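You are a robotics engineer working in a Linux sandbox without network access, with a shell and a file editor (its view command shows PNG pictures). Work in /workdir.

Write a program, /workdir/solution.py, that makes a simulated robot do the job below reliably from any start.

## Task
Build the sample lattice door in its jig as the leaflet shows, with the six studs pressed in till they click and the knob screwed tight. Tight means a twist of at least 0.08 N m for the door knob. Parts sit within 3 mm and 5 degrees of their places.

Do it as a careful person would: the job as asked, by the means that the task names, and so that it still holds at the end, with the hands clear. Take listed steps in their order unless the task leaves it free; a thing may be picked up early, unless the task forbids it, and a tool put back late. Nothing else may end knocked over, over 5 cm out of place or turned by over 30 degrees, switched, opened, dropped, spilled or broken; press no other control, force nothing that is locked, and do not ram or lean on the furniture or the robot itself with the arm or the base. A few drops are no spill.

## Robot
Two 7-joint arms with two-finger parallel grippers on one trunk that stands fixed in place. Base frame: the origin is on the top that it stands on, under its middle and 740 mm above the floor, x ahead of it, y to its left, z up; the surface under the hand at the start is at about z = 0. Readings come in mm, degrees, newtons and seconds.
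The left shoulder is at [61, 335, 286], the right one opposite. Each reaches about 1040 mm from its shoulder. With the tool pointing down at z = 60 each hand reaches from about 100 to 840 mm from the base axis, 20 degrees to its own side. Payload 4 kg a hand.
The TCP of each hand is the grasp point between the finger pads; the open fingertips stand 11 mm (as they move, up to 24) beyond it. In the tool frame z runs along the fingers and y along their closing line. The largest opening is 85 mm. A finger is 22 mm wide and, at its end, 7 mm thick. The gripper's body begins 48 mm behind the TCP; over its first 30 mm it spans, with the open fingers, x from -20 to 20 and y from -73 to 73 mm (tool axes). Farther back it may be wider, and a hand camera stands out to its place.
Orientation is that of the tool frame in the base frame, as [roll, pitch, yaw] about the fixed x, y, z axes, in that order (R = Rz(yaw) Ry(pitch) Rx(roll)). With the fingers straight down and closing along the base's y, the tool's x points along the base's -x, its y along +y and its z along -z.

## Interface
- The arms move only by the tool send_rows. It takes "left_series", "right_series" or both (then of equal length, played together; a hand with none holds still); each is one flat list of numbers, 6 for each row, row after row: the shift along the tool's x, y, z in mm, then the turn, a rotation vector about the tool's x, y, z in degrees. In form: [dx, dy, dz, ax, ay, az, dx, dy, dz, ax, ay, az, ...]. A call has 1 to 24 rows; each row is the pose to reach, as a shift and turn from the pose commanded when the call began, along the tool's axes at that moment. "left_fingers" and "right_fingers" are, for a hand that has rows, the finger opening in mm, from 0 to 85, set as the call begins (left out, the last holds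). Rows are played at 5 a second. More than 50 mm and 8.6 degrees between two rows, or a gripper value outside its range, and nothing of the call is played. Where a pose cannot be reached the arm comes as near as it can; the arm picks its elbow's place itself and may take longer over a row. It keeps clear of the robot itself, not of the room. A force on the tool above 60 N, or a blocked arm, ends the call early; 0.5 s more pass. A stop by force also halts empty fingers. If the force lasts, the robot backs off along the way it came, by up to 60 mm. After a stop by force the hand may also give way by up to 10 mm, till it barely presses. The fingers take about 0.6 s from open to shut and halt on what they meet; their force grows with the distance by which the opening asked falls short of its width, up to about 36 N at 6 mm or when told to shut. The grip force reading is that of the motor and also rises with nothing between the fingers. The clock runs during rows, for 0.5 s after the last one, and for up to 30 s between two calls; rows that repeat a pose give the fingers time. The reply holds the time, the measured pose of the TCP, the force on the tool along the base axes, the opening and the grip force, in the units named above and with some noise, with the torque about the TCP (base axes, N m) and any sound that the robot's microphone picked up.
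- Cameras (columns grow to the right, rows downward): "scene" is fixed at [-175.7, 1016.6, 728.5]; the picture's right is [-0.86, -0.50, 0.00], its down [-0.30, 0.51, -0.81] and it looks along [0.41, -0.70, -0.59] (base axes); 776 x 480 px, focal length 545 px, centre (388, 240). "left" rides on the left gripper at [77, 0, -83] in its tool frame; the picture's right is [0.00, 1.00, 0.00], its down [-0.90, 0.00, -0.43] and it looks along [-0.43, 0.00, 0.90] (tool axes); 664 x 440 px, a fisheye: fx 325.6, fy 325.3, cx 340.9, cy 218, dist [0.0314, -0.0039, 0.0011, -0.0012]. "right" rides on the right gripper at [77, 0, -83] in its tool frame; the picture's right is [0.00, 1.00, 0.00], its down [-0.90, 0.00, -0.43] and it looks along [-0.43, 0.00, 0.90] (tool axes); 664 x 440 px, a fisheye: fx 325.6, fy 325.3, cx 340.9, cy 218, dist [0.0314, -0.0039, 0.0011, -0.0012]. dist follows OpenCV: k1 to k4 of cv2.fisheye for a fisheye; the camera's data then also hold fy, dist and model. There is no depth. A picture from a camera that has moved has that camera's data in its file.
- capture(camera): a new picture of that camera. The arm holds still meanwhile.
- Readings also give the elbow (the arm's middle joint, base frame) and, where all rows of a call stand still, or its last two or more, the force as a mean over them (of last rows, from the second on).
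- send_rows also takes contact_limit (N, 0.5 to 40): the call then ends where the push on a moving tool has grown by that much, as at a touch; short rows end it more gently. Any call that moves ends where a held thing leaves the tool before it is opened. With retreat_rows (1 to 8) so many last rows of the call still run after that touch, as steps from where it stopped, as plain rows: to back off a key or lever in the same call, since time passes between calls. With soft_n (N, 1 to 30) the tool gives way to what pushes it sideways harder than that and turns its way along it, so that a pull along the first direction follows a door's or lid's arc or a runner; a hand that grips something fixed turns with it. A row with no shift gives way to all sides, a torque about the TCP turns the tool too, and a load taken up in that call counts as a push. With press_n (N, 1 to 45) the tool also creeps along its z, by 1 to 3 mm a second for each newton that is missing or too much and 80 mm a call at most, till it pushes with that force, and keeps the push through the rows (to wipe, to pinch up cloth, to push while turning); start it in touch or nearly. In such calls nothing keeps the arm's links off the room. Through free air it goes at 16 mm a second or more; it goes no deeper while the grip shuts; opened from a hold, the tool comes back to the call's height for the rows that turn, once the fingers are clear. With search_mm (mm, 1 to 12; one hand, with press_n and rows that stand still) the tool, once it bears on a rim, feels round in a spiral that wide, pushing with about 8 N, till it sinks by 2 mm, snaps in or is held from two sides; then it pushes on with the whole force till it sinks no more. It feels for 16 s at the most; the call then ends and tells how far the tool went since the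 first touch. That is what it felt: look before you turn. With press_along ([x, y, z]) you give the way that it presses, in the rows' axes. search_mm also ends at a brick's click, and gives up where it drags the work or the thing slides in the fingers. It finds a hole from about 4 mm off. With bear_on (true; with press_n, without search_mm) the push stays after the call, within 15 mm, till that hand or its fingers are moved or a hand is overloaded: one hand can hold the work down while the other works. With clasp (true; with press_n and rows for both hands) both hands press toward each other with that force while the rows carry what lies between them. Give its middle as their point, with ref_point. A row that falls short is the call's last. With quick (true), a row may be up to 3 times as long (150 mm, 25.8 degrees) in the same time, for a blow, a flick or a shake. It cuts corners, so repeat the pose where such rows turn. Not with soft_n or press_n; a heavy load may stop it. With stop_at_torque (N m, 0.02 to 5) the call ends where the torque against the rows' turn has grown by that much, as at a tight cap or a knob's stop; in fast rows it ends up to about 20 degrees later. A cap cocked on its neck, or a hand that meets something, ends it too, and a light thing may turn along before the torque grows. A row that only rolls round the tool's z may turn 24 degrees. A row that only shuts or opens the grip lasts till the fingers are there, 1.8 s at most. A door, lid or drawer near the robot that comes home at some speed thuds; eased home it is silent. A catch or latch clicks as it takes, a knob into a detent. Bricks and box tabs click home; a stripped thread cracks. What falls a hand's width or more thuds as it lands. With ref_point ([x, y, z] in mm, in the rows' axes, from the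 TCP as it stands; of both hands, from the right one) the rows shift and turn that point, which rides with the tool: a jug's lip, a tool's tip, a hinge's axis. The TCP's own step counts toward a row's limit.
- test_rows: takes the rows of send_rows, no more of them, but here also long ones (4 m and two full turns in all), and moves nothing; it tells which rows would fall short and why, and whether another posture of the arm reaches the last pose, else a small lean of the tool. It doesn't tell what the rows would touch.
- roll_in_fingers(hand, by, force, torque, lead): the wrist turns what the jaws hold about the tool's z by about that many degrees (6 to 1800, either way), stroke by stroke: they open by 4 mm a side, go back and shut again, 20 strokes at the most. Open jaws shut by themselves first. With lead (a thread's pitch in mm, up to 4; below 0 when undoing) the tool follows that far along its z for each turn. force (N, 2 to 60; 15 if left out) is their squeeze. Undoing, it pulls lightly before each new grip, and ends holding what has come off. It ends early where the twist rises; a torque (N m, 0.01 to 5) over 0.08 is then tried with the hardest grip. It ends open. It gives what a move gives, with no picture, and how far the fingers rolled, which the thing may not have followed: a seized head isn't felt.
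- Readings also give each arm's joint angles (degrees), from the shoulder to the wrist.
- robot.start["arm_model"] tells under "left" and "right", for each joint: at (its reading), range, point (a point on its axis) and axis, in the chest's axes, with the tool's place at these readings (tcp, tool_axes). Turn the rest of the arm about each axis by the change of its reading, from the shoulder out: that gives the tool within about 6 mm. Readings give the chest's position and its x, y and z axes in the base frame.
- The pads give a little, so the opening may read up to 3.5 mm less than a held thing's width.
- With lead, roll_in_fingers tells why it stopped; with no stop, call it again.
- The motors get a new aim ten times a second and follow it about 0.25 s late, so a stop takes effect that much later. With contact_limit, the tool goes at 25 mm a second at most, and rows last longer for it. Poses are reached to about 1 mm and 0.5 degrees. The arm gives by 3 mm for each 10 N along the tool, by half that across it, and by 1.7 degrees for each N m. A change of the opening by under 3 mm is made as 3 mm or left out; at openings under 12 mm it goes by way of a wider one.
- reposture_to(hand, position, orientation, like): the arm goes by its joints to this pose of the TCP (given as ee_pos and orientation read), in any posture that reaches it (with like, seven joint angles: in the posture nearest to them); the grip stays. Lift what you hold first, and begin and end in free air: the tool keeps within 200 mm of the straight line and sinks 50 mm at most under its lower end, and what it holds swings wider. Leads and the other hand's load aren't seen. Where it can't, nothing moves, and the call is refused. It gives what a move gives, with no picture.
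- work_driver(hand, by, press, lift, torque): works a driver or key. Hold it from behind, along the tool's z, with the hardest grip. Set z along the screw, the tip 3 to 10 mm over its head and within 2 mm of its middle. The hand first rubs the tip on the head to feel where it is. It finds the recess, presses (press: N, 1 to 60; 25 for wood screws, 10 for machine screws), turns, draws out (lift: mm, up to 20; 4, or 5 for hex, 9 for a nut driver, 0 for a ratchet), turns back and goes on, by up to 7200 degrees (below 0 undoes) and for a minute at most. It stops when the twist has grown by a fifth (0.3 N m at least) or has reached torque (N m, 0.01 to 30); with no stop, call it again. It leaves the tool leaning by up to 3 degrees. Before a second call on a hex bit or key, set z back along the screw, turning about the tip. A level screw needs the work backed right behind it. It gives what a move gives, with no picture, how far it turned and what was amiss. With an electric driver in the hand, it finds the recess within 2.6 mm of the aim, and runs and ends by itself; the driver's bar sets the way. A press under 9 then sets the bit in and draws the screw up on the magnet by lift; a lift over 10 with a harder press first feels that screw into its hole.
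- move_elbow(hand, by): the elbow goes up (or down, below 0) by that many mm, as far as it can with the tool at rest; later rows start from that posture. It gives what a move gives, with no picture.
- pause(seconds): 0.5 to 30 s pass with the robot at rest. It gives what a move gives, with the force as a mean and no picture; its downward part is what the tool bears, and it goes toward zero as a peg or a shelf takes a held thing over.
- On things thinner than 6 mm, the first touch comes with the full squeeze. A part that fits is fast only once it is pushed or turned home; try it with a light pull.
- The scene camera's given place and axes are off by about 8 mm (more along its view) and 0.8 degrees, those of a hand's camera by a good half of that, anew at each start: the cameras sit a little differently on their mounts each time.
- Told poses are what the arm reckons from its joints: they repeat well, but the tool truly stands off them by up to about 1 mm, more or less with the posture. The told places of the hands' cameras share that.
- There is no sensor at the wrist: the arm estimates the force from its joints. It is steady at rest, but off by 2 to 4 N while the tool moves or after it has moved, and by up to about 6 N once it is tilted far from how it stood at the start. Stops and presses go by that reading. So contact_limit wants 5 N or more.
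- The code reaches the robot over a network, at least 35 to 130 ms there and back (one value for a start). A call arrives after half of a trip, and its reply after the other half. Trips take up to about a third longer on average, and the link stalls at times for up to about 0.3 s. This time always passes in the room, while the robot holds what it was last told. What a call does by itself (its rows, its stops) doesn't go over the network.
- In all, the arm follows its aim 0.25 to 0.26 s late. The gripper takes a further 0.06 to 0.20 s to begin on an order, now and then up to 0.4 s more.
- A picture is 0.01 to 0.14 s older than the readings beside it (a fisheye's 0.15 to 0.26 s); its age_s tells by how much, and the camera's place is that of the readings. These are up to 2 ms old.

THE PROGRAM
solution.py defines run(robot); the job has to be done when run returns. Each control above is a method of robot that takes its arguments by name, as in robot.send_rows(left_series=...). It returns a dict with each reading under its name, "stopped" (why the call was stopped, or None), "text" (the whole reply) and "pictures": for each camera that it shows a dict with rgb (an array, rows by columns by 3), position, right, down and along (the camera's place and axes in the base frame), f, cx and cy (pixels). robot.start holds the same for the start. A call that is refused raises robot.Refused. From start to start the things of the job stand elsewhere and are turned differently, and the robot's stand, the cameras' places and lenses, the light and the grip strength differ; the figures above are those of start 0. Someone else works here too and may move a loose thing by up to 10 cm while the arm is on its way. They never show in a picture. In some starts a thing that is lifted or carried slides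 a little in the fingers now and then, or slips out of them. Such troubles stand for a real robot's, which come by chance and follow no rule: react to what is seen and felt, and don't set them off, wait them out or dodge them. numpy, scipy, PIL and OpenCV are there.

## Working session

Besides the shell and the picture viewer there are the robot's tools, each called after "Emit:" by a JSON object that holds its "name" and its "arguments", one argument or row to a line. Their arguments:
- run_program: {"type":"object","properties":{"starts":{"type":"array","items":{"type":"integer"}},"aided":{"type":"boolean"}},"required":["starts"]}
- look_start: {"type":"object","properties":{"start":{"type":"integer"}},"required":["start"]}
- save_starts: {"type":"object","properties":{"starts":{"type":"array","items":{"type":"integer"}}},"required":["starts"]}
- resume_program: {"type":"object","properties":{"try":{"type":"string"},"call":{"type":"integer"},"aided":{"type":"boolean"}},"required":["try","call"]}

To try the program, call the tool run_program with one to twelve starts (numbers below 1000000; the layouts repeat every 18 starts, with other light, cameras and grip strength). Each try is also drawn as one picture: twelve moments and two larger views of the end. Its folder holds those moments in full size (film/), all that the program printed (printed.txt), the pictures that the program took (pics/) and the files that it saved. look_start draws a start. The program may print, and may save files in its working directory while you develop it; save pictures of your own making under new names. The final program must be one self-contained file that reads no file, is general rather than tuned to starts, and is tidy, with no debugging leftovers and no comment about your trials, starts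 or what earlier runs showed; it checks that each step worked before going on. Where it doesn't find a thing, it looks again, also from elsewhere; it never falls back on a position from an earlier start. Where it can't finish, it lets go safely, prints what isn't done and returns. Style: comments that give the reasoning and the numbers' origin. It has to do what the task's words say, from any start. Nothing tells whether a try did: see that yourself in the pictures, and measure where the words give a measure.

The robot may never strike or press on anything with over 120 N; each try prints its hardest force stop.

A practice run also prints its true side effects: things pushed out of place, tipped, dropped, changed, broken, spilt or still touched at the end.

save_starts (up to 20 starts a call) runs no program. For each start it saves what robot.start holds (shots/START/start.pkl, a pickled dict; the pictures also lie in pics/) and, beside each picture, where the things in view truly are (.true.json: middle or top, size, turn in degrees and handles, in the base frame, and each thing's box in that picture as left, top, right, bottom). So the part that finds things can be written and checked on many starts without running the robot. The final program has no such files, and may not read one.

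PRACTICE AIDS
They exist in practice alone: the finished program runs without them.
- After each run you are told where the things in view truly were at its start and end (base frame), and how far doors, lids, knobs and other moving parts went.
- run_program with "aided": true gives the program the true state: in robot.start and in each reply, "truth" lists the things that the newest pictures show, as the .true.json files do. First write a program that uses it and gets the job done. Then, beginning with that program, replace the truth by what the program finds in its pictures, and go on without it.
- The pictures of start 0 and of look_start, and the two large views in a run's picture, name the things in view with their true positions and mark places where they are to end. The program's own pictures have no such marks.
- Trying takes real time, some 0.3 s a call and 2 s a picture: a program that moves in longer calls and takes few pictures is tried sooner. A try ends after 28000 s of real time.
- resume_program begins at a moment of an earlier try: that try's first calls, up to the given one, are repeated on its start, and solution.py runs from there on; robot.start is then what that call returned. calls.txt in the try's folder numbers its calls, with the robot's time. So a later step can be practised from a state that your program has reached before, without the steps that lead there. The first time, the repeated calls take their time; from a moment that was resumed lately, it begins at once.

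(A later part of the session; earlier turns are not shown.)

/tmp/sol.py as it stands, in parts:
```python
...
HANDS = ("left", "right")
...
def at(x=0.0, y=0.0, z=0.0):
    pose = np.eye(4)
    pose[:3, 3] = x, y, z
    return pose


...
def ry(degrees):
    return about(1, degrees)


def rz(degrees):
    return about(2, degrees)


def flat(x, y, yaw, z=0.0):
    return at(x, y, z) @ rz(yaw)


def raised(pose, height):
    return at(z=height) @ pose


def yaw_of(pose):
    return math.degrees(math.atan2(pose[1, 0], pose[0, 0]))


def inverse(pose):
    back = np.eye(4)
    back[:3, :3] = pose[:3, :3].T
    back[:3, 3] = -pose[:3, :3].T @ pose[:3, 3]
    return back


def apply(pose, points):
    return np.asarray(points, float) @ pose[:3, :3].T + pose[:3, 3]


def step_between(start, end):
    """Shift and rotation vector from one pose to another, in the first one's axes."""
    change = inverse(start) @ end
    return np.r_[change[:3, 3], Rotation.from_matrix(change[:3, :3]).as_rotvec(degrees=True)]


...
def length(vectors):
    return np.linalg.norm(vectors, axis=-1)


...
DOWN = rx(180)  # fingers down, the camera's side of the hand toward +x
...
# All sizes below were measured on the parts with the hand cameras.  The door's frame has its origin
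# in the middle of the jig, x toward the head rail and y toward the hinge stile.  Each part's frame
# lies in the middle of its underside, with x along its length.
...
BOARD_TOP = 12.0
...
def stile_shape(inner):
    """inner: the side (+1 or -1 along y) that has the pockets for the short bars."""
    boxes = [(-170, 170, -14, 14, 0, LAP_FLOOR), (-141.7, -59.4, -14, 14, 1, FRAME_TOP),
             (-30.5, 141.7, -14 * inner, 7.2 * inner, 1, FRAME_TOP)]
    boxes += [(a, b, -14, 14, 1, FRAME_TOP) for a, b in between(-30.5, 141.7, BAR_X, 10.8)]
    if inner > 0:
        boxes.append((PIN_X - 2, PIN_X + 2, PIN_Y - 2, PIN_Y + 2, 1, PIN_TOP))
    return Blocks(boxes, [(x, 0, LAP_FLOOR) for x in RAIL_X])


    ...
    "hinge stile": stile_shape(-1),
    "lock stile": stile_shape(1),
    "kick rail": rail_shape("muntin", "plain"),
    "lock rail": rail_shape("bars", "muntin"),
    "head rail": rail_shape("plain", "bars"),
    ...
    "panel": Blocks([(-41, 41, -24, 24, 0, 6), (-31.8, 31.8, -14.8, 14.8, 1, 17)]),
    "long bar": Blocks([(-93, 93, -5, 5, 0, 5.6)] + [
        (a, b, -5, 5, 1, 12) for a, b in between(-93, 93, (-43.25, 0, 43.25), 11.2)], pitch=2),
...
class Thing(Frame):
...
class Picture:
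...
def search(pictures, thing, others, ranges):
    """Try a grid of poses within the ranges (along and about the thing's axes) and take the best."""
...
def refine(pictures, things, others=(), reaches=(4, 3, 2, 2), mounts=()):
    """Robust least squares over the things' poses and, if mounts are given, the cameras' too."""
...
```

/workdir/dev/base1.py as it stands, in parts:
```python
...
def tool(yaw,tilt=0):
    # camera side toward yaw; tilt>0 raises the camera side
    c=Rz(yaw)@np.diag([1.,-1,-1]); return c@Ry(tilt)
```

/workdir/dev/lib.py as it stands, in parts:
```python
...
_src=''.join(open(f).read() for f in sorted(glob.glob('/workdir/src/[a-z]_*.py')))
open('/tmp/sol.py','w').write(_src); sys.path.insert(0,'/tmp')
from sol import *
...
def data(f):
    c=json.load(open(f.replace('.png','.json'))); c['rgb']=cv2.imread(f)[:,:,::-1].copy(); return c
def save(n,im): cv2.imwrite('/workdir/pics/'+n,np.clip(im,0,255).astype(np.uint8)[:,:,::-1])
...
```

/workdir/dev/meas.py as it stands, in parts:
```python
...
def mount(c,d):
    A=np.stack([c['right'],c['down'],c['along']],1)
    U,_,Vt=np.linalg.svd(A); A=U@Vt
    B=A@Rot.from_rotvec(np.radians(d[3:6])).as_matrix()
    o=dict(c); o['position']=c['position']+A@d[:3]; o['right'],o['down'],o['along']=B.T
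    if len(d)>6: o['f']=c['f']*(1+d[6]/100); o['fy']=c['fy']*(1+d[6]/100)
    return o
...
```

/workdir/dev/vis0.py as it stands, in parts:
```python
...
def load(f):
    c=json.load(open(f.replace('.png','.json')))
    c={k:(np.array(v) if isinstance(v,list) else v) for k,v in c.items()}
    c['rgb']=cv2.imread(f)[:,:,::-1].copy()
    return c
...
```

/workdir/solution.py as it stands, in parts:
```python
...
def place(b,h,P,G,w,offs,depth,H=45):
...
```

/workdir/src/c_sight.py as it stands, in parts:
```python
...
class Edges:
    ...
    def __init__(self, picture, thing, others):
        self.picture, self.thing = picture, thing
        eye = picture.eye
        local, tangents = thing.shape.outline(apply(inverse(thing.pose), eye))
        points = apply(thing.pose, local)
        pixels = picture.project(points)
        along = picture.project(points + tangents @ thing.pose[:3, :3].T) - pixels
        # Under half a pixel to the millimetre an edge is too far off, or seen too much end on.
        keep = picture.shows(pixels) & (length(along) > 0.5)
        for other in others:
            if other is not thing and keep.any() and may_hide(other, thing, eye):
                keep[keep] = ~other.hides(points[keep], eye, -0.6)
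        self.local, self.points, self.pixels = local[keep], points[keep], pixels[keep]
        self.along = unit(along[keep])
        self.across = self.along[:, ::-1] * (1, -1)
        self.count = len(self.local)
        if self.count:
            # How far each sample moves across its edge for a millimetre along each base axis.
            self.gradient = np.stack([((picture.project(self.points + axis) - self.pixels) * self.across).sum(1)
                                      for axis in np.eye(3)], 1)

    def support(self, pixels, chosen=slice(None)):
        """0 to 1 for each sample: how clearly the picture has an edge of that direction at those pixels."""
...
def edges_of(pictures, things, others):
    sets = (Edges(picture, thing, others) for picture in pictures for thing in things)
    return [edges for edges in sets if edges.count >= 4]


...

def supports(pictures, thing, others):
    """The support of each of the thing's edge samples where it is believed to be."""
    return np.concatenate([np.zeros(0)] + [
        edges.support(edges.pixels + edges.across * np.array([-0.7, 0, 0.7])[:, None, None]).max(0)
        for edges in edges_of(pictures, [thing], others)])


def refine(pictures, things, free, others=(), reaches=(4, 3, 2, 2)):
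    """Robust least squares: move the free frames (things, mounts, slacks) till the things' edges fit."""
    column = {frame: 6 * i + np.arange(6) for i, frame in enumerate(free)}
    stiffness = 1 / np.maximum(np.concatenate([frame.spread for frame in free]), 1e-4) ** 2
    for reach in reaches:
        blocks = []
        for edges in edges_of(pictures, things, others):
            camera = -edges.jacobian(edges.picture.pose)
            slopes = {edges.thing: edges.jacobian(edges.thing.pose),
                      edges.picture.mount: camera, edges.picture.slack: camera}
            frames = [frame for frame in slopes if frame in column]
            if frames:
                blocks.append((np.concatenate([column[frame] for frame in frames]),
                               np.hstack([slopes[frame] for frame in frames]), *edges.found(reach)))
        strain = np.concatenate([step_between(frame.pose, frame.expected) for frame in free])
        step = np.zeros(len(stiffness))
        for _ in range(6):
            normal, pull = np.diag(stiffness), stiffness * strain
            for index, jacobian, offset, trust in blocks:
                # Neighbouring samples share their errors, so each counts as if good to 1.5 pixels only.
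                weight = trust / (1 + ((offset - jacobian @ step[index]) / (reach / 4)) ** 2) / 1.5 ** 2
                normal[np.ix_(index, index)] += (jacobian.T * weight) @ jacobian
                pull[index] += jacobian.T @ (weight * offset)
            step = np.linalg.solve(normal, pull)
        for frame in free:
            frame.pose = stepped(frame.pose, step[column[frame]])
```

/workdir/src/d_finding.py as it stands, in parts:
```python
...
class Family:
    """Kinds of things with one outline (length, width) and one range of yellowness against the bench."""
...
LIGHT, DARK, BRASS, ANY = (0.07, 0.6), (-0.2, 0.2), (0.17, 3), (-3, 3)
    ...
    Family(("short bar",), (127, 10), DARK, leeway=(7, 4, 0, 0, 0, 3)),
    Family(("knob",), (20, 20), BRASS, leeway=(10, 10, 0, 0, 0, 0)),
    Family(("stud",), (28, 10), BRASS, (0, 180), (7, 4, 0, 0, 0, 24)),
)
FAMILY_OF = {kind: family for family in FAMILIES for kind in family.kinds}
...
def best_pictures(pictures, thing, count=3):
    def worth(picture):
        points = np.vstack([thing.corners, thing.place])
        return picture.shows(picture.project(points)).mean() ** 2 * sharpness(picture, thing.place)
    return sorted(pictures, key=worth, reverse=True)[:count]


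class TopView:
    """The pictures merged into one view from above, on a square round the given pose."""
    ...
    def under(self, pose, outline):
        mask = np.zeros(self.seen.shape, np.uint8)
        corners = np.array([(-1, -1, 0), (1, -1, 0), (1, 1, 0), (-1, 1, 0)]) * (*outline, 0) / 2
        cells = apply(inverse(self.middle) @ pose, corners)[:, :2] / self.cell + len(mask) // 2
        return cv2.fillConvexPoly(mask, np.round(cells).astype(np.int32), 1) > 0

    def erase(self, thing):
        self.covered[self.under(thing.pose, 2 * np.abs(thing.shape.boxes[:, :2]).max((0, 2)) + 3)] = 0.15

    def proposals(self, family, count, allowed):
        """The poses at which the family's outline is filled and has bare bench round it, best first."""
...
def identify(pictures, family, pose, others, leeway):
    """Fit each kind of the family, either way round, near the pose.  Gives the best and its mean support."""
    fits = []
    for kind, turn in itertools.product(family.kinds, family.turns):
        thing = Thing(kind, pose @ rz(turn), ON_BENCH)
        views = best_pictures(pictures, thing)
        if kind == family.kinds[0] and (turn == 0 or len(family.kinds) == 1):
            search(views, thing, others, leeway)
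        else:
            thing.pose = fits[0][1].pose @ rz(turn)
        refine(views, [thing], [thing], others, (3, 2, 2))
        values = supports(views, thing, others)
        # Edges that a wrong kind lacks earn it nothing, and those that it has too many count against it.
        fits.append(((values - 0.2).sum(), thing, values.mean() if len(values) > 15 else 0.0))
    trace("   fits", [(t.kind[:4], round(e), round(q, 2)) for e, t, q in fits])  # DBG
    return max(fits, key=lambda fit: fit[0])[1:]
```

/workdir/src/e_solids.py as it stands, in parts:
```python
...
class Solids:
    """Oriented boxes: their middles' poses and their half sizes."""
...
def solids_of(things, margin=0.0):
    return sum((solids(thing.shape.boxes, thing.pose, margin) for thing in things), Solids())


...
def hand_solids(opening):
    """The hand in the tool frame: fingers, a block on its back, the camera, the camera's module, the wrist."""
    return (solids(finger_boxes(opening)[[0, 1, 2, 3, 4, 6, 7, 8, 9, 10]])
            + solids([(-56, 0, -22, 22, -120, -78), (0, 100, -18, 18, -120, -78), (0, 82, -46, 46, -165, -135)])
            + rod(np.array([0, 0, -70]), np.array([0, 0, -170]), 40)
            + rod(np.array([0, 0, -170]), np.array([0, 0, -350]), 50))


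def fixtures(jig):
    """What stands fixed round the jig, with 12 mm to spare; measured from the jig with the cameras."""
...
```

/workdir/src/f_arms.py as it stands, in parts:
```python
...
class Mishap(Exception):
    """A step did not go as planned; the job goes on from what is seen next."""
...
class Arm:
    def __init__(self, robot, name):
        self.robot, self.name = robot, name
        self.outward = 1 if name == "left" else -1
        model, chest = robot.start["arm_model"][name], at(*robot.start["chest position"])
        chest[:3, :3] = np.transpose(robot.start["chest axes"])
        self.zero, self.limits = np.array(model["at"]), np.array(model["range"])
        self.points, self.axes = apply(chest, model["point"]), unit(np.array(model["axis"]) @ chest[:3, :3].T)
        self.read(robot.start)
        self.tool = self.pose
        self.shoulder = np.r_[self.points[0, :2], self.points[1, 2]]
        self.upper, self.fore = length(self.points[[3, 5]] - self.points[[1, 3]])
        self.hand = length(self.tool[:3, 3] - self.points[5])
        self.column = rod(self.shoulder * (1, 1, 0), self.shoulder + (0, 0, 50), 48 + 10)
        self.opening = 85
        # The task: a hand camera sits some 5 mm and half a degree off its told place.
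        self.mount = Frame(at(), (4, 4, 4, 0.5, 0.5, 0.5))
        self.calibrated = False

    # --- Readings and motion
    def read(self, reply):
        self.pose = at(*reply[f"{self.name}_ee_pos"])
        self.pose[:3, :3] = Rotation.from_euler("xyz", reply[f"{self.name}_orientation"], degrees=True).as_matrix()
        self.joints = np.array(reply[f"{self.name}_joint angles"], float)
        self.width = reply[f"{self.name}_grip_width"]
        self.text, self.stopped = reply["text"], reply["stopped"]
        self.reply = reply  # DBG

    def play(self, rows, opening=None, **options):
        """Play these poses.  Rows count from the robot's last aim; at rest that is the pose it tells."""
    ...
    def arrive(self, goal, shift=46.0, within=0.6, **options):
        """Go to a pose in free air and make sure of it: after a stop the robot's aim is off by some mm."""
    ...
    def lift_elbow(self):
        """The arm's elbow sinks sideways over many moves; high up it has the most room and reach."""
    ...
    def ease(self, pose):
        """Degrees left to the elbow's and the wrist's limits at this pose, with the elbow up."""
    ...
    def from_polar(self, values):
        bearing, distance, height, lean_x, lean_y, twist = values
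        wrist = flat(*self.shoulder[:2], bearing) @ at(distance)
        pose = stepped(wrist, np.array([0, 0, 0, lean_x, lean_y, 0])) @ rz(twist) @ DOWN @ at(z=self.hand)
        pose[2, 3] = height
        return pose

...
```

```bash
cd /workdir; python3 - <<'E'
s=open('src/f_arms.py').read()
s=s.replace('''        self.read(robot.start)
        self.tool = self.pose
''','''        self.tool = at(*model["tcp"])
        self.tool[:3, :3] = np.transpose(model["tool_axes"])
        self.tool = chest @ self.tool
''')
s=s.replace('''        self.calibrated = False
''','''        self.parked = False
        self.read(robot.start)
''')
open('src/f_arms.py','w').write(s)
E
cat > src/g_bench.py <<'E'


# ---------------------------------------------------------------------------
# What is known of the bench, and getting about on it
# ---------------------------------------------------------------------------

STOCK = {"hinge stile": 1, "lock stile": 1, "kick rail": 1, "lock rail": 1, "head rail": 1, "stud": 6, "muntin": 1,
         "panel": 2, "long bar": 2, "short bar": 3, "knob": 1, "rack": 1}
SIGHT = at(77, 0, -83) @ ry(-13)  # the line of sight midway between the picture's top and the fingers
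SURE = 0.3  # mean edge support: a thing that is there has 0.4 to 0.7, a wrong pose about 0.15


class Bench:
    def __init__(self, robot):
        self.robot = robot
        self.arms = [Arm(robot, name) for name in HANDS]
        self.jig = None
        self.loose, self.fitted = [], []

    @property
    def things(self):
        return [self.jig] + self.fitted + self.loose if self.jig else []

    @property
    def door(self):
        return raised(self.jig.pose, BOARD_TOP)

    def other(self, arm):
        return self.arms[arm is self.arms[0]]

    # --- Getting about

    def surroundings(self, arm):
        """All that this arm has to keep clear of, but for the things of the job and its own column."""
        other = self.other(arm)
        body = other.body() if other.parked or not arm.active else other.parked_body
        return BENCH + MAST + other.column + body + (fixtures(self.jig.pose) if self.jig else Solids())

    def travel(self, arm, goal, opening=None):
        """Take the empty hand to this pose by a way that is clear; False if there is none."""
        carried = hand_solids(max(arm.opening, opening or 0))
        route = arm.route(arm.joints, arm.pose, goal, carried, self.surroundings(arm) + solids_of(self.things, 8))
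        if route:
            arm.parked = False
            if not arm.play(route[0], opening):
                raise Mishap(f"the {arm.name} arm was stopped on its way: {arm.stopped}")
            arm.arrive(goal, within=1.5)
        return bool(route)

    def rests(self, arm):
        """Poses out to the arm's own side, where it is out of the other's way."""
        poses = (arm.from_polar((arm.outward * bearing, 340, 260, 0, 0, 0)) for bearing in (70, 45, 20, 0))
        return [pose for pose in poses if hand_solids(85).along(pose).gap(fixtures(self.jig.pose), 40) >= 40]

    def park(self, arm):
        if not arm.parked:
            arm.parked = any(self.travel(arm, pose) for pose in self.rests(arm))
            if not arm.parked:
                raise Mishap(f"the {arm.name} arm finds no way to its rest")
            arm.lift_elbow()

    def look(self, target, distance, arms=None, twists=range(-135, 136, 45), slants=(0, 22, 42)):
        """A picture of the target from about that far, as steeply as an arm can take it; None if none can."""
        options = []
        for arm, slant, twist in itertools.product(arms or self.arms, slants, twists):
            heading = math.degrees(math.atan2(*(target - arm.shoulder)[1::-1])) + twist
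            for side in range(0, 360, 45) if slant else (0,):
                sight = at(*target) @ rz(side) @ ry(slant) @ rz(heading - side) @ DOWN @ at(z=-distance)
                pose = sight @ inverse(SIGHT)
                if arm.ease(pose) > 8:
                    way = step_between(arm.pose, pose)
                    cost = 2 * slant + length(way[:3]) / 20 + length(way[3:]) / 6 + 30 * (not self.other(arm).parked)
                    options.append((cost, arm, pose, rod(sight[:3, 3], target + (0, 0, 30), 12)))
        tries = 0
        for _, arm, pose, line in sorted(options, key=lambda option: option[0]):
            in_the_way = self.surroundings(arm) + arm.column
            if tries < 6 and (hand_solids(85).along(pose) + line).gap(in_the_way + solids_of(self.things, 8)) > 0:
                tries += 1
                self.park(self.other(arm))
                if self.travel(arm, pose, 85):
                    return arm.picture()
        return None

    # --- The first look round

    def find_jig(self):
        """Each arm looks down on the bench before its own shoulder, then to either side of that."""
        pictures = []
        for bearing in (0, 40, -30):
            waiting = self.arms * 2  # one hand may have to make way for the other first
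            while waiting:
                arm = waiting.pop(0)
                if self.travel(arm, arm.from_polar((bearing, 300, 290, 0, 0, 0))):
                    waiting = [entry for entry in waiting if entry is not arm]
                    arm.lift_elbow()
                    pictures.append(arm.picture())
            view = TopView(pictures, at(300), 1000, 5)
            for pose in view.proposals(JIG_FAMILY, 3, lambda pose: True):
                best = best_pictures(pictures, Thing("jig", pose), 1)
                jig, quality = identify(best, JIG_FAMILY, pose, (), JIG_FAMILY.leeway)
                if quality > SURE:
                    self.jig = jig
                    return pictures
        raise Mishap("the jig is not to be seen")

    def calibrate(self, arm, pictures):
        """Seen with the hand turned three ways, the jig tells how the camera truly sits on the hand."""
        for twist, along in ((-100, -70), (0, 0), (100, 70)):
            target = apply(self.door, (along * arm.outward, 0, 0))
            picture = self.look(target, 220, [arm], (twist,)) or self.look(target, 320, [arm], (twist,))
            if picture:
                seen = Thing("jig", self.jig.pose, (10, 10, 10, 1, 1, 2))
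                search([picture], seen, (), (18, 18, 6, 0, 0, 2))
                refine([picture], [seen], [seen], (), (6, 4, 3, 2))
                picture.slack.pose = (inverse(picture.told) @ self.jig.pose @ inverse(seen.pose) @ picture.pose
                                      @ inverse(arm.mount.pose))
                pictures.append(picture)
                trace("calibration view", supports([picture], self.jig, ()).mean())  # DBG
        self.adjust(pictures, [self.jig])

    def adjust(self, pictures, things):
        """Fit things, cameras and the arms' slack to all these pictures at once."""
        free = things + [arm.mount for arm in self.arms] + [picture.slack for picture in pictures]
        refine(pictures, things, free, self.things)
        self.jig.pose = flat(*self.jig.place[:2], yaw_of(self.jig.pose), self.jig.place[2])
        trace("mounts", *(step_between(at(), arm.mount.pose) for arm in self.arms), self.jig.place)  # DBG

    def survey_spots(self, shift=0):
        """Spots whose pictures overlap and cover the bench between the two neighbouring kits."""
        return [apply(self.jig.pose, (x + shift, y, 0)) for i, x in enumerate((-440, -150, 150, 440))
                for y in (-170 - shift / 2, 130)[::1 if i % 2 else -1]]

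    def first_survey(self):
        self.find_jig()
        close, wide = [], []
        for arm in self.arms:
            self.calibrate(arm, close)
            spots = [spot for spot in self.survey_spots() if arm.outward * spot[1] > 0]
            wide += [self.look(spot, 310, [arm]) or self.look(spot, 310) for spot in spots[::-arm.outward]]
        pictures = close + [picture for picture in wide if picture]
        self.take_stock(pictures)
        self.adjust(pictures, [self.jig] + [thing for thing in self.loose if isinstance(thing.shape, Blocks)])

    # --- Keeping track of the loose things

    def missing(self, family):
        known = sum(thing.kind in family.kinds for thing in self.loose + self.fitted)
        return sum(STOCK[kind] for kind in family.kinds) - known

    def within_job(self, pose):
        x, y, _ = apply(inverse(self.jig.pose), pose[:3, 3])
        return -640 < x < 640 and -420 < y < 400

    def take_stock(self, pictures):
        """Forget the things at whose places these pictures show bare bench, and look for those that are missing."""
        view = TopView(pictures, self.jig.pose, 720, 2)
        for thing in list(self.loose):
            inside = view.under(thing.pose, np.subtract(FAMILY_OF[thing.kind].outline, 3))
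            if (view.covered[inside] < 0.3).mean() > 0.4:
                trace("gone", thing.kind, thing.place)  # DBG
                self.loose.remove(thing)
        for thing in self.things:
            view.erase(thing)
        for family in FAMILIES:
            if self.missing(family) > 0:
                poses = view.proposals(family, self.missing(family) + 2, self.within_job)
                fits = [identify(pictures, family, pose, self.things, family.leeway) for pose in poses]
                for thing, quality in sorted(fits, key=lambda fit: -fit[1]):
                    free = solids_of([thing], -2).gap(solids_of(self.loose)) > 0
                    if quality > SURE and free and self.missing(family) > 0:
                        trace("found", thing.kind, thing.place, round(yaw_of(thing.pose), 1), round(quality, 2))  # DBG
                        self.loose.append(thing)
                        view.erase(thing)
E
python3 - <<'E'
s=open('/workdir/src/g_bench.py').read()
s=s.replace('''        """All that this arm has to keep clear of, but for the things of the job and its own column."""
        other = self.other(arm)
        body = other.body() if other.parked or not arm.active else other.parked_body
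        return BENCH + MAST + other.column + body + (fixtures(self.jig.pose) if self.jig else Solids())
''','''        """What always stands in this arm's way, but for its own column."""
        return BENCH + MAST + self.other(arm).column + (fixtures(self.jig.pose) if self.jig else Solids())

    def obstacles(self, arm, without=None):
        """All that the arm keeps clear of in transit."""
        things = solids_of([thing for thing in self.things if thing is not without], 7)
        return self.surroundings(arm) + self.other(arm).body() + things
''')
s=s.replace("self.surroundings(arm) + solids_of(self.things, 8))\n        if route","self.obstacles(arm))\n        if route")
open('/workdir/src/g_bench.py','w').write(s)
E
cat > dev/dbg.py <<'E'


# ---- development only ----
import pickle, time, traceback
np.set_printoptions(precision=1, suppress=True, linewidth=220)
_LOG = []
_ST = {"clock": 0.0, "n": 0}
def trace(*a):
    if not _LOG: _LOG.append(open("log.txt", "w"))
    print("%6.1f" % _ST["clock"], *[round(float(x), 2) if isinstance(x, (float, np.floating)) else x for x in a], file=_LOG[0], flush=True)
def _extra(text):
    return [l[:300] for l in text.split("\n") if l.strip() and not l.startswith(("clock", "left_", "right_", "chest", "left joints", "right joints", "stops so far"))]
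def trace_move(arm, aim, options):
    r = arm.reply; _ST["clock"] = r["clock"]; d = arm.pose[:3, 3] - aim[:3, 3]
    o = {k[:7]: v for k, v in options.items() if k not in ("press_along", "ref_point")}
    trace("  .", arm.name[0], arm.pose[:3, 3], "d", d, round(length(step_between(aim, arm.pose)[3:]), 1), "F", np.array(r[arm.name + "_force"]), "w", arm.width, o or "", np.round(arm.joints).astype(int), _extra(arm.text) or "")
_PICS = []
def trace_picture(arm, picture):
    _ST["n"] += 1; picture.number = _ST["n"]; _PICS.append((arm.name, arm.width, arm.pose, arm.mount.pose)); trace("  picture", _ST["n"], arm.name)
    pickle.dump(_PICS, open("pics.pk", "wb"))
def dump(bench, name="state.pk"):
    pickle.dump({"jig": bench.jig.pose, "loose": [(t.kind, t.pose) for t in bench.loose], "fitted": [(t.kind, t.pose) for t in bench.fitted], "mounts": [a.mount.pose for a in bench.arms]}, open(name, "wb"))
E
cat > dev/build.py <<'E'
import glob,sys,re
src=''.join(open(f).read() for f in sorted(glob.glob('/workdir/src/[a-z]_*.py')))
if sys.argv[1:]==['final']: src=''.join(l for l in src.splitlines(True) if '# DBG' not in l)
else: src+=open('/workdir/dev/dbg.py').read()+''.join(open('/workdir/dev/'+f).read() for f in sys.argv[1:])
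open('/workdir/solution.py','w').write(src); compile(src,'solution.py','exec'); print(len(src.splitlines()),'lines')
E
cat > dev/r_survey.py <<'E'
def run(robot):
    t=time.process_time(); b = Bench(robot)
    try:
        b.first_survey(); dump(b)
        print("missing", {f.kinds[0]: b.missing(f) for f in FAMILIES if b.missing(f)}, round(time.process_time()-t))
    except Exception: trace(traceback.format_exc()); print(traceback.format_exc()[-400:])
E
sed -i "s#^open('/tmp/sol.py','w').write(_src)#open('/tmp/sol.py','w').write(_src+open('/workdir/dev/dbg.py').read())#" dev/lib.py
cat > dev/t8.py <<'E'
from lib import *
sol.trace=lambda *a:print(*[round(float(x),2) if isinstance(x,(float,np.floating)) else x for x in a])
class R: start=pickle.load(open('../shots/0/start.pkl','rb'))
S=sys.argv[1]
b=Bench(R); fs=[f for f in sorted(glob.glob(f'../runs/007_start{S}/pics/*.png')) if 'scene' not in f]
P=[Picture(data(f),b.arms['right' in f].mount,85) for f in fs]
t=time.time()
view=TopView(P[:2]+P[8:10],at(300),1000,5)
for pose in view.proposals(JIG_FAMILY,3,lambda p:True):
    jig,q=identify(best_pictures(P,Thing('jig',pose),1),JIG_FAMILY,pose,(),JIG_FAMILY.leeway); print(jig.place,yaw_of(jig.pose),q,time.time()-t)
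    if q>SURE: b.jig=jig; break
P=[p for p in P if length(p.eye-b.jig.place)<800]
C=best_pictures(P,b.jig,7)
for p in C:
    seen=Thing("jig",b.jig.pose,(10,10,10,1,1,2)); search([p],seen,(),(18,18,6,0,0,2)); refine([p],[seen],[seen],(),(6,4,3,2))
    p.slack.pose=inverse(p.told)@b.jig.pose@inverse(seen.pose)@p.pose@inverse(p.mount.pose); print(supports([p],b.jig,()).mean())
b.adjust(C,[b.jig]); print(time.time()-t)
b.take_stock(P); print(time.time()-t)
v=TopView(P,b.jig.pose,720,2); save('a.png',np.hstack([np.dstack([v.covered*255]*3),np.dstack([v.red*400,v.yellow*500,v.seen*100])])[150:570])
E
cd dev; python3 t8.py 0
```

```text
   proposal jig 0.88 [330. 125.] -0.02
   proposal jig 0.54 [-247.5 -865.6] -0.07
   proposal jig 0.53 [346.6 838.8] -0.11
   fits [('jig', 317, np.float64(0.61)), ('jig', 438, np.float64(0.77))]
[330.6 121.5   0.6] -89.98154004021642 0.7719124660974237 1.1557233333587646
0.7749037346984909
0.7757217071244321
0.758874476275928
0.7601920392192932
0.7836368099638338
0.8025472829159496
0.7654432997951695
mounts [-0.5 -2.1 -2.5  0.4  0.   0.2] [-0.4 -3.2  0.5  0.3  0.1 -0.1] [325.1 121.5  -0. ]
5.266736745834351
   proposal hinge stile 0.67 [479.5 -61.7] 0.24
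   proposal hinge stile 0.61 [350.7 361.6] 0.15
   proposal hinge stile 0.48 [424.7 411.7] 0.12
   proposal hinge stile 0.46 [567.  526.9] 0.27
   fits [('hing', 863, np.float64(0.7)), ('hing', 790, np.float64(0.66)), ('lock', 917, np.float64(0.73)), ('lock', 785, np.float64(0.65))]
   fits [('hing', 323, np.float64(0.39)), ('hing', 391, np.float64(0.43)), ('lock', 337, np.float64(0.4)), ('lock', 370, np.float64(0.42))]
   fits [('hing', 392, np.float64(0.44)), ('hing', 399, np.float64(0.45)), ('lock', 334, np.float64(0.41)), ('lock', 466, np.float64(0.49))]
   fits [('hing', 677, np.float64(0.63)), ('hing', 785, np.float64(0.71)), ('lock', 673, np.float64(0.63)), ('lock', 742, np.float64(0.68))]
found lock stile [479.6 -60.7   0.3] -86.8 0.73
found hinge stile [569.7 531.8  -0.1] 91.8 0.71
   proposal rack 0.96 [428.6 455.7] 0.17
   proposal rack 0.73 [493.8 287.3] 0.18
   proposal rack 0.7 [277.1 425.8] 0.16
   fits [('rack', 515, np.float64(0.81))]
   fits [('rack', 265, np.float64(0.5))]
   fits [('rack', 235, np.float64(0.46))]
found rack [428.1 455.6  -0.2] -89.9 0.81
   proposal kick rail 0.79 [303.8 361.1] 0.22
   proposal kick rail 0.72 [490.5 288.5] 0.24
   proposal kick rail 0.66 [289.2 425.9] 0.21
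   proposal kick rail 0.41 [171.8 561. ] 0.09
   fits [('kick', 568, np.float64(0.72)), ('kick', 525, np.float64(0.72)), ('lock', 524, np.float64(0.69)), ('lock', 600, np.float64(0.72)), ('head', 490, np.float64(0.78)), ('head', 457, np.float64(0.74))]
   fits [('kick', 506, np.float64(0.64)), ('kick', 480, np.float64(0.72)), ('lock', 516, np.float64(0.72)), ('lock', 504, np.float64(0.62)), ('head', 403, np.float64(0.69)), ('head', 442, np.float64(0.72))]
   fits [('kick', 512, np.float64(0.71)), ('kick', 575, np.float64(0.75)), ('lock', 569, np.float64(0.71)), ('lock', 506, np.float64(0.67)), ('head', 436, np.float64(0.72)), ('head', 436, np.float64(0.72))]
   fits [('kick', 59, np.float64(0.27)), ('kick', 142, np.float64(0.32)), ('lock', 136, np.float64(0.31)), ('lock', 60, np.float64(0.26)), ('head', 75, np.float64(0.29)), ('head', 70, np.float64(0.29))]
found kick rail [289.8 428.2   0.3] -168.4 0.75
found lock rail [304.6 362.1  -0. ] -179.9 0.72
found lock rail [490.2 290.5  -0. ] -87.9 0.72
   proposal panel 0.96 [ 180.3 -259.9] 0.02
   proposal panel 0.93 [ 169.7 -369.7] 0.05
   fits [('pane', 325, np.float64(0.69))]
   fits [('pane', 271, np.float64(0.7))]
found panel [ 169.7 -369.6    0.2] -1.5 0.7
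found panel [ 179.9 -260.9    0.1] 49.4 0.69
   proposal muntin 0.87 [163.  595.8] 0.21
   fits [('munt', 217, np.float64(0.78))]
found muntin [163.8 597.6   0.1] -77.5 0.78
   proposal long bar 0.92 [ 429.5 -355.7] -0.01
   proposal long bar 0.89 [ 405.3 -168.1] -0.01
   proposal long bar 0.66 [ 93.4 -50.6] 0.03
   proposal long bar 0.64 [ 256.4 -125.6] -0.01
   fits [('long', 389, np.float64(0.65))]
   fits [('long', 396, np.float64(0.64))]
   fits [('long', 230, np.float64(0.46))]
   fits [('long', 240, np.float64(0.47))]
found long bar [ 429.2 -354.9    0.3] 15.4 0.65
found long bar [ 403.9 -168.1    0.1] -72.2 0.64
   proposal short bar 0.91 [ 279.4 -130.4] -0.01
   proposal short bar 0.9 [ 580.2 -196.7] 0.04
   proposal short bar 0.9 [ 93.7 -27.6] 0.04
   proposal short bar 0.5 [-65.7 707.9] -0.08
   proposal short bar 0.5 [-35.3 710.3] -0.08
   fits [('shor', 307, np.float64(0.73))]
   fits [('shor', 273, np.float64(0.69))]
   fits [('shor', 285, np.float64(0.69))]
   fits [('shor', -9, np.float64(0.15))]
   fits [('shor', -7, np.float64(0.18))]
found short bar [ 279.1 -130.5   -0. ] -11.0 0.73
found short bar [ 95.1 -26.9  -0. ] 88.5 0.69
found short bar [ 578.1 -196.3    0. ] -77.1 0.69
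   proposal knob 0.72 [438.1 178.9] 0.35
   proposal knob 0.71 [ 60.6 461.1] 0.38
   proposal knob 0.7 [ 287.8 -318.5] 0.37
   fits [('knob', 2, np.float64(0.21))]
   fits [('knob', 12, np.float64(0.28))]
   fits [('knob', 90, np.float64(0.71))]
found knob [ 287.2 -317.6    0.1] 0.1 0.71
   proposal stud 0.87 [474.6 423.8] 0.46
   proposal stud 0.85 [362.4 591.6] 0.45
   proposal stud 0.81 [258.8 319.4] 0.41
   proposal stud 0.8 [ 62.9 464.8] 0.46
   proposal stud 0.79 [436.7 176.9] 0.49
   proposal stud 0.78 [345.8 525.8] 0.44
   proposal stud 0.49 [585.4 617.2] 0.17
   fits [('stud', 73, np.float64(0.65)), ('stud', 28, np.float64(0.37))]
   fits [('stud', 34, np.float64(0.41)), ('stud', 71, np.float64(0.63))]
   fits [('stud', 73, np.float64(0.67)), ('stud', 19, np.float64(0.33))]
   fits [('stud', 34, np.float64(0.45)), ('stud', 64, np.float64(0.64))]
   fits [('stud', 72, np.float64(0.65)), ('stud', 21, np.float64(0.34))]
   fits [('stud', 68, np.float64(0.62)), ('stud', 26, np.float64(0.36))]
   fits [('stud', 5, np.float64(0.31)), ('stud', 3, np.float64(0.24))]
found stud [260.6 319.7  -0. ] 0.6 0.67
found stud [474.5 423.4  -0. ] -92.4 0.65
found stud [436.8 176.2  -0. ] 57.5 0.65
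found stud [ 62.6 463.5   0. ] -131.9 0.64
found stud [362.8 592.5  -0. ] 90.9 0.63
found stud [347.  527.1  -0. ] -14.6 0.62
23.214860439300537
```

```bash
cd /workdir; python3 - <<'E'
s=open('src/c_sight.py').read()
s=s.replace('''        self.local, self.points, self.pixels = local[keep], points[keep], pixels[keep]
''','''        self.local, self.points, self.pixels = local[keep], points[keep], pixels[keep]
        self.lengthwise = (np.abs(tangents[keep, 0]) > 0.9) & isinstance(thing.shape, Blocks)
''')
a=s.index("def supports(pictures"); b=s.index("def refine")
s=s[:a]+'''def agreement(pictures, thing, others):
    """How well the pictures bear the thing out where it is believed to be: (0 to 1, weight of evidence)."""
    sets = edges_of(pictures, [thing], others)
    if sum(edges.count for edges in sets) < 15:
        return 0.0, 0.0
    values = np.concatenate([
        edges.support(edges.pixels + edges.across * np.array([-0.7, 0, 0.7])[:, None, None]).max(0) for edges in sets])
    # Wood grain passes for an edge along a part, so it is the edges across it that tell parts apart.
    crosswise = values[~np.concatenate([edges.lengthwise for edges in sets])]
    quality = math.sqrt(values.mean() * crosswise.mean()) if len(crosswise) > 5 else 0.8 * values.mean()
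    return quality, (crosswise - 0.3).sum()


'''+s[b:]
open('src/c_sight.py','w').write(s)
s=open('src/d_finding.py').read()
a=s.index("        values = supports(views")
s=s[:a]+'''        fits.append((*agreement(views, thing, others), thing))
    trace("   fits", [(t.kind[:4], round(e), round(float(q), 2)) for q, e, t in fits])  # DBG
    quality, _, thing = max(fits, key=lambda fit: fit[1])
    return thing, quality
'''
s=s.replace("fits[0][1].pose","fits[0][2].pose")
open('src/d_finding.py','w').write(s)
E
sed -i 's/supports(\[picture\], self.jig, ()).mean()/agreement([picture], self.jig, ())[0]/' src/g_bench.py
cd dev; sed -i 's/; print(supports(\[p\],b.jig,()).mean())//' t8.py; for s in 0 15 17; do python3 t8.py $s | grep -v proposal | grep -v "('\(pane\|munt\|rack\)" | grep -v "found \(stud\|pan\|sho\|lon\)" | tr -d "'" | cut -c1-170; done
```

```text
   fits [(jig, 110, 0.6), (jig, 182, 0.77)]
[330.6 121.5   0.6] -89.98154004021642 0.7693446019048433 1.0106406211853027
mounts [-0.5 -2.1 -2.5  0.4  0.   0.2] [-0.4 -3.2  0.5  0.3  0.1 -0.1] [325.1 121.5  -0. ]
4.233246803283691
   fits [(hing, 75, 0.6), (hing, 32, 0.51), (lock, 98, 0.65), (lock, 31, 0.5)]
   fits [(hing, -30, 0.29), (hing, -23, 0.32), (lock, -32, 0.29), (lock, -29, 0.3)]
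   fits [(hing, -59, 0.24), (hing, -37, 0.3), (lock, -65, 0.22), (lock, -37, 0.31)]
   fits [(hing, 34, 0.5), (hing, 112, 0.66), (lock, 32, 0.49), (lock, 88, 0.61)]
found hinge stile [569.7 531.8  -0.1] 91.8 0.66
found lock stile [479.6 -60.7   0.3] -86.8 0.65
found rack [428.1 455.6  -0.2] -89.9 0.7
   fits [(kick, 80, 0.71), (kick, 81, 0.72), (lock, 71, 0.65), (lock, 88, 0.7), (head, 96, 0.78), (head, 77, 0.71)]
   fits [(kick, 57, 0.62), (kick, 66, 0.7), (lock, 80, 0.7), (lock, 49, 0.57), (head, 58, 0.65), (head, 80, 0.72)]
   fits [(kick, 79, 0.71), (kick, 93, 0.76), (lock, 83, 0.69), (lock, 70, 0.64), (head, 77, 0.7), (head, 77, 0.7)]
   fits [(kick, -27, 0.2), (kick, -27, 0.22), (lock, -35, 0.21), (lock, -31, 0.2), (head, -26, 0.22), (head, -30, 0.2)]
found head rail [304.7 362.1   0.1] 0.1 0.78
found kick rail [289.8 428.2   0.3] -168.4 0.76
found lock rail [490.2 290.5  -0. ] -87.9 0.7
found muntin [163.8 597.6   0.1] -77.5 0.71
   fits [(long, 7, 0.5)]
   fits [(long, 23, 0.58)]
   fits [(long, -11, 0.29)]
   fits [(long, -9, 0.31)]
   fits [(shor, 6, 0.62)]
   fits [(shor, 8, 0.61)]
   fits [(shor, 7, 0.6)]
   fits [(shor, 1, 0.23)]
   fits [(shor, -1, 0.22)]
   fits [(knob, -15, 0.21)]
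   fits [(knob, -4, 0.28)]
   fits [(knob, 73, 0.71)]
found knob [ 287.2 -317.6    0.1] 0.1 0.71
   fits [(stud, 57, 0.65), (stud, 12, 0.37)]
   fits [(stud, 18, 0.41), (stud, 55, 0.63)]
   fits [(stud, 58, 0.67), (stud, 4, 0.33)]
   fits [(stud, 20, 0.45), (stud, 49, 0.64)]
   fits [(stud, 56, 0.65), (stud, 6, 0.34)]
   fits [(stud, 52, 0.62), (stud, 9, 0.36)]
   fits [(stud, 1, 0.31), (stud, -5, 0.24)]
20.65792679786682
   fits [(jig, 126, 0.6), (jig, 194, 0.75)]
[329.3 420.8   0.1] -89.96534738035646 0.7473138537925393 1.8532698154449463
mounts [ 1.5 -0.6  3.3 -0.3 -0.1 -0. ] [0. 0. 0. 0. 0. 0.] [325.3 420.7  -0. ]
6.223100423812866
   fits [(hing, 86, 0.61), (hing, 37, 0.51), (lock, 108, 0.65), (lock, 35, 0.5)]
   fits [(hing, -8, 0.33), (hing, 40, 0.45), (lock, -13, 0.32), (lock, 41, 0.44)]
   fits [(hing, 35, 0.53), (hing, 92, 0.69), (lock, 34, 0.53), (lock, 77, 0.65)]
   fits [(hing, 2, 0.34), (hing, 39, 0.42), (lock, 1, 0.34), (lock, 46, 0.44)]
found hinge stile [482.7 755.4   0.3] 89.2 0.69
found lock stile [469.4 252.6   0.3] -86.8 0.65
found rack [428.5 758.9   0.4] -90.0 0.77
   fits [(kick, 72, 0.7), (kick, 72, 0.67), (lock, 61, 0.6), (lock, 84, 0.7), (head, 90, 0.77), (head, 69, 0.68)]
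   fits [(kick, 59, 0.63), (kick, 67, 0.7), (lock, 81, 0.7), (lock, 49, 0.57), (head, 58, 0.65), (head, 82, 0.73)]
   fits [(kick, 77, 0.71), (kick, 68, 0.68), (lock, 57, 0.6), (lock, 69, 0.65), (head, 64, 0.65), (head, 61, 0.63)]
   fits [(kick, -28, 0.17), (kick, -25, 0.15), (lock, -30, 0.16), (lock, -34, 0.15), (head, -29, 0.15), (head, -26, 0.17)]
found head rail [304.5 660.4   0. ] 0.2 0.77
found head rail [280.2 714.3   0.3] 173.3 0.73
found kick rail [298.9 794.1   0.2] -2.6 0.71
found muntin [216.4 866.4   0.1] 5.4 0.73
   fits [(long, -9, 0.36)]
   fits [(long, -16, 0.17)]
   fits [(long, -24, 0.18)]
   fits [(long, 13, 0.65)]
   fits [(shor, 6, 0.59)]
   fits [(shor, 7, 0.55)]
   fits [(shor, 0, 0.46)]
   fits [(shor, -1, 0.22)]
   fits [(shor, -4, 0.15)]
   fits [(knob, -4, 0.26)]
   fits [(knob, -6, 0.24)]
   fits [(knob, -10, 0.22)]
   fits [(stud, 10, 0.38), (stud, 43, 0.63)]
   fits [(stud, 23, 0.54), (stud, 11, 0.41)]
   fits [(stud, 31, 0.57), (stud, 16, 0.41)]
   fits [(stud, 4, 0.34), (stud, 36, 0.63)]
   fits [(stud, 3, 0.32), (stud, 45, 0.58)]
   fits [(stud, 52, 0.61), (stud, 1, 0.31)]
   fits [(stud, -6, 0.26), (stud, -15, 0.21)]
23.944114446640015
   fits [(jig, 111, 0.6), (jig, 157, 0.73)]
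[ 323.2 -134.9    0.6] -89.94691788818024 0.7287482601371424 1.2077248096466064
mounts [ 0.3  3.8 -5.7  0.3 -0.4 -0.2] [-4.3 -0.3  3.6  0.1  0.1  0.1] [ 324.6 -130.6   -0.1]
4.61698579788208
   fits [(hing, 44, 0.53), (hing, 100, 0.64), (lock, 44, 0.52), (lock, 124, 0.68)]
   fits [(hing, 133, 0.71), (hing, 42, 0.52), (lock, 102, 0.64), (lock, 41, 0.52)]
   fits [(hing, -34, 0.28), (hing, 23, 0.42), (lock, -32, 0.29), (lock, 22, 0.4)]
   fits [(hing, -17, 0.29), (hing, -37, 0.27), (lock, -18, 0.29), (lock, -36, 0.27)]
found hinge stile [485.1  59.8   0.3] -90.0 0.71
found lock stile [ 481.8 -311.2   -0.3] -92.5 0.68
found rack [427.6 207.6   0.5] -90.0 0.68
   fits [(kick, 61, 0.69), (kick, 69, 0.72), (lock, 59, 0.64), (lock, 62, 0.66), (head, 70, 0.76), (head, 57, 0.69)]
   fits [(kick, 75, 0.71), (kick, 85, 0.76), (lock, 98, 0.75), (lock, 66, 0.63), (head, 72, 0.69), (head, 94, 0.77)]
   fits [(kick, 86, 0.77), (kick, 74, 0.71), (lock, 65, 0.63), (lock, 77, 0.69), (head, 71, 0.7), (head, 71, 0.7)]
   fits [(kick, -5, 0.28), (kick, -5, 0.27), (lock, -14, 0.25), (lock, -10, 0.27), (head, -6, 0.27), (head, -10, 0.26)]
   fits [(kick, -34, 0.18), (kick, -36, 0.17), (lock, -44, 0.16), (lock, -44, 0.17), (head, -40, 0.16), (head, -38, 0.17)]
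found kick rail [256.9 240.2   0.3] 0.3 0.77
found head rail [289.2 110.6  -0.1] 0.6 0.76
found lock rail [291.5 178.5   0.4] -4.7 0.75
found muntin [225.7 319.1   0.1] -48.7 0.73
   fits [(long, 30, 0.65)]
   fits [(long, 24, 0.58)]
   fits [(long, -14, 0.29)]
   fits [(long, -25, 0.1)]
   fits [(shor, 10, 0.68)]
   fits [(shor, 13, 0.68)]
   fits [(shor, 14, 0.71)]
   fits [(shor, -8, 0.08)]
   fits [(shor, -3, 0.11)]
   fits [(knob, -15, 0.22)]
   fits [(knob, -10, 0.24)]
   fits [(knob, -13, 0.23)]
   fits [(stud, 8, 0.36), (stud, 59, 0.74)]
   fits [(stud, 32, 0.54), (stud, 70, 0.71)]
   fits [(stud, 21, 0.45), (stud, 57, 0.71)]
   fits [(stud, 14, 0.38), (stud, 66, 0.7)]
   fits [(stud, 66, 0.69), (stud, 24, 0.44)]
   fits [(stud, 65, 0.71), (stud, 9, 0.36)]
   fits [(stud, -3, 0.28), (stud, -1, 0.3)]
   fits [(stud, 9, 0.39), (stud, 10, 0.44)]
24.41346502304077
```

View /workdir/pics/a.png

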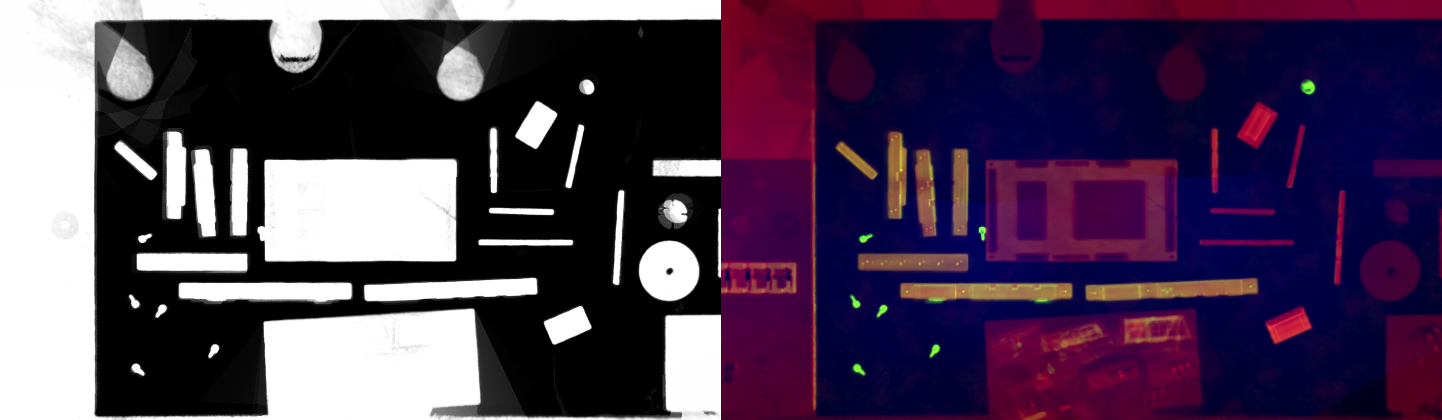

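```bash
cd /workdir; python3 - <<'E'
s=open('src/d_finding.py').read()
k='''    Family(("knob",), (20, 20), BRASS, leeway=(10, 10, 0, 0, 0, 0)),\n'''
s=s.replace(k,'').replace('''(7, 4, 0, 0, 0, 24)),\n''','''(7, 4, 0, 0, 0, 24)),\n'''+k)
open('src/d_finding.py','w').write(s)
E
cd dev; python3 t8.py 15 | grep -A60 "found muntin" | grep -v stud| tr -d "'" | cut -c1-170
```

```text
found muntin [216.4 866.4   0.1] 5.4 0.73
   proposal long bar 0.82 [210.6 149.7] 0.02
   proposal long bar 0.6 [ 54.5 150.8] 0.02
   proposal long bar 0.58 [211.9 208.6] 0.02
   proposal long bar 0.57 [ 486.7 1038.2] 0.04
   fits [(long, -9, 0.36)]
   fits [(long, -16, 0.17)]
   fits [(long, -24, 0.18)]
   fits [(long, 13, 0.65)]
found long bar [ 487.  1045.3   -0. ] 87.6 0.65
found long bar [210.4 150.5  -0.1] 3.3 0.36
   proposal short bar 0.84 [ 50.5 138.3] 0.03
   proposal short bar 0.79 [198.5 212.6] 0.03
   proposal short bar 0.75 [290.3  94.2] -0.02
   proposal short bar 0.49 [  15.3 1006.4] -0.08
   proposal short bar 0.49 [ -64.1 -218.1] -0.07
   fits [(shor, 6, 0.59)]
   fits [(shor, 7, 0.55)]
   fits [(shor, 0, 0.46)]
   fits [(shor, -1, 0.22)]
   fits [(shor, -4, 0.15)]
found short bar [ 53.3 138.   -0.1] 68.4 0.59
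found short bar [200.7 213.4  -0. ] -15.5 0.55
found short bar [290.5  93.8  -0. ] -4.2 0.46
   proposal knob 0.47 [ 340.6 -109.7] 0.23
   fits [(knob, 26, 0.46)]
found knob [ 340.6 -106.7   -0. ] -29.9 0.46
22.088788747787476
```

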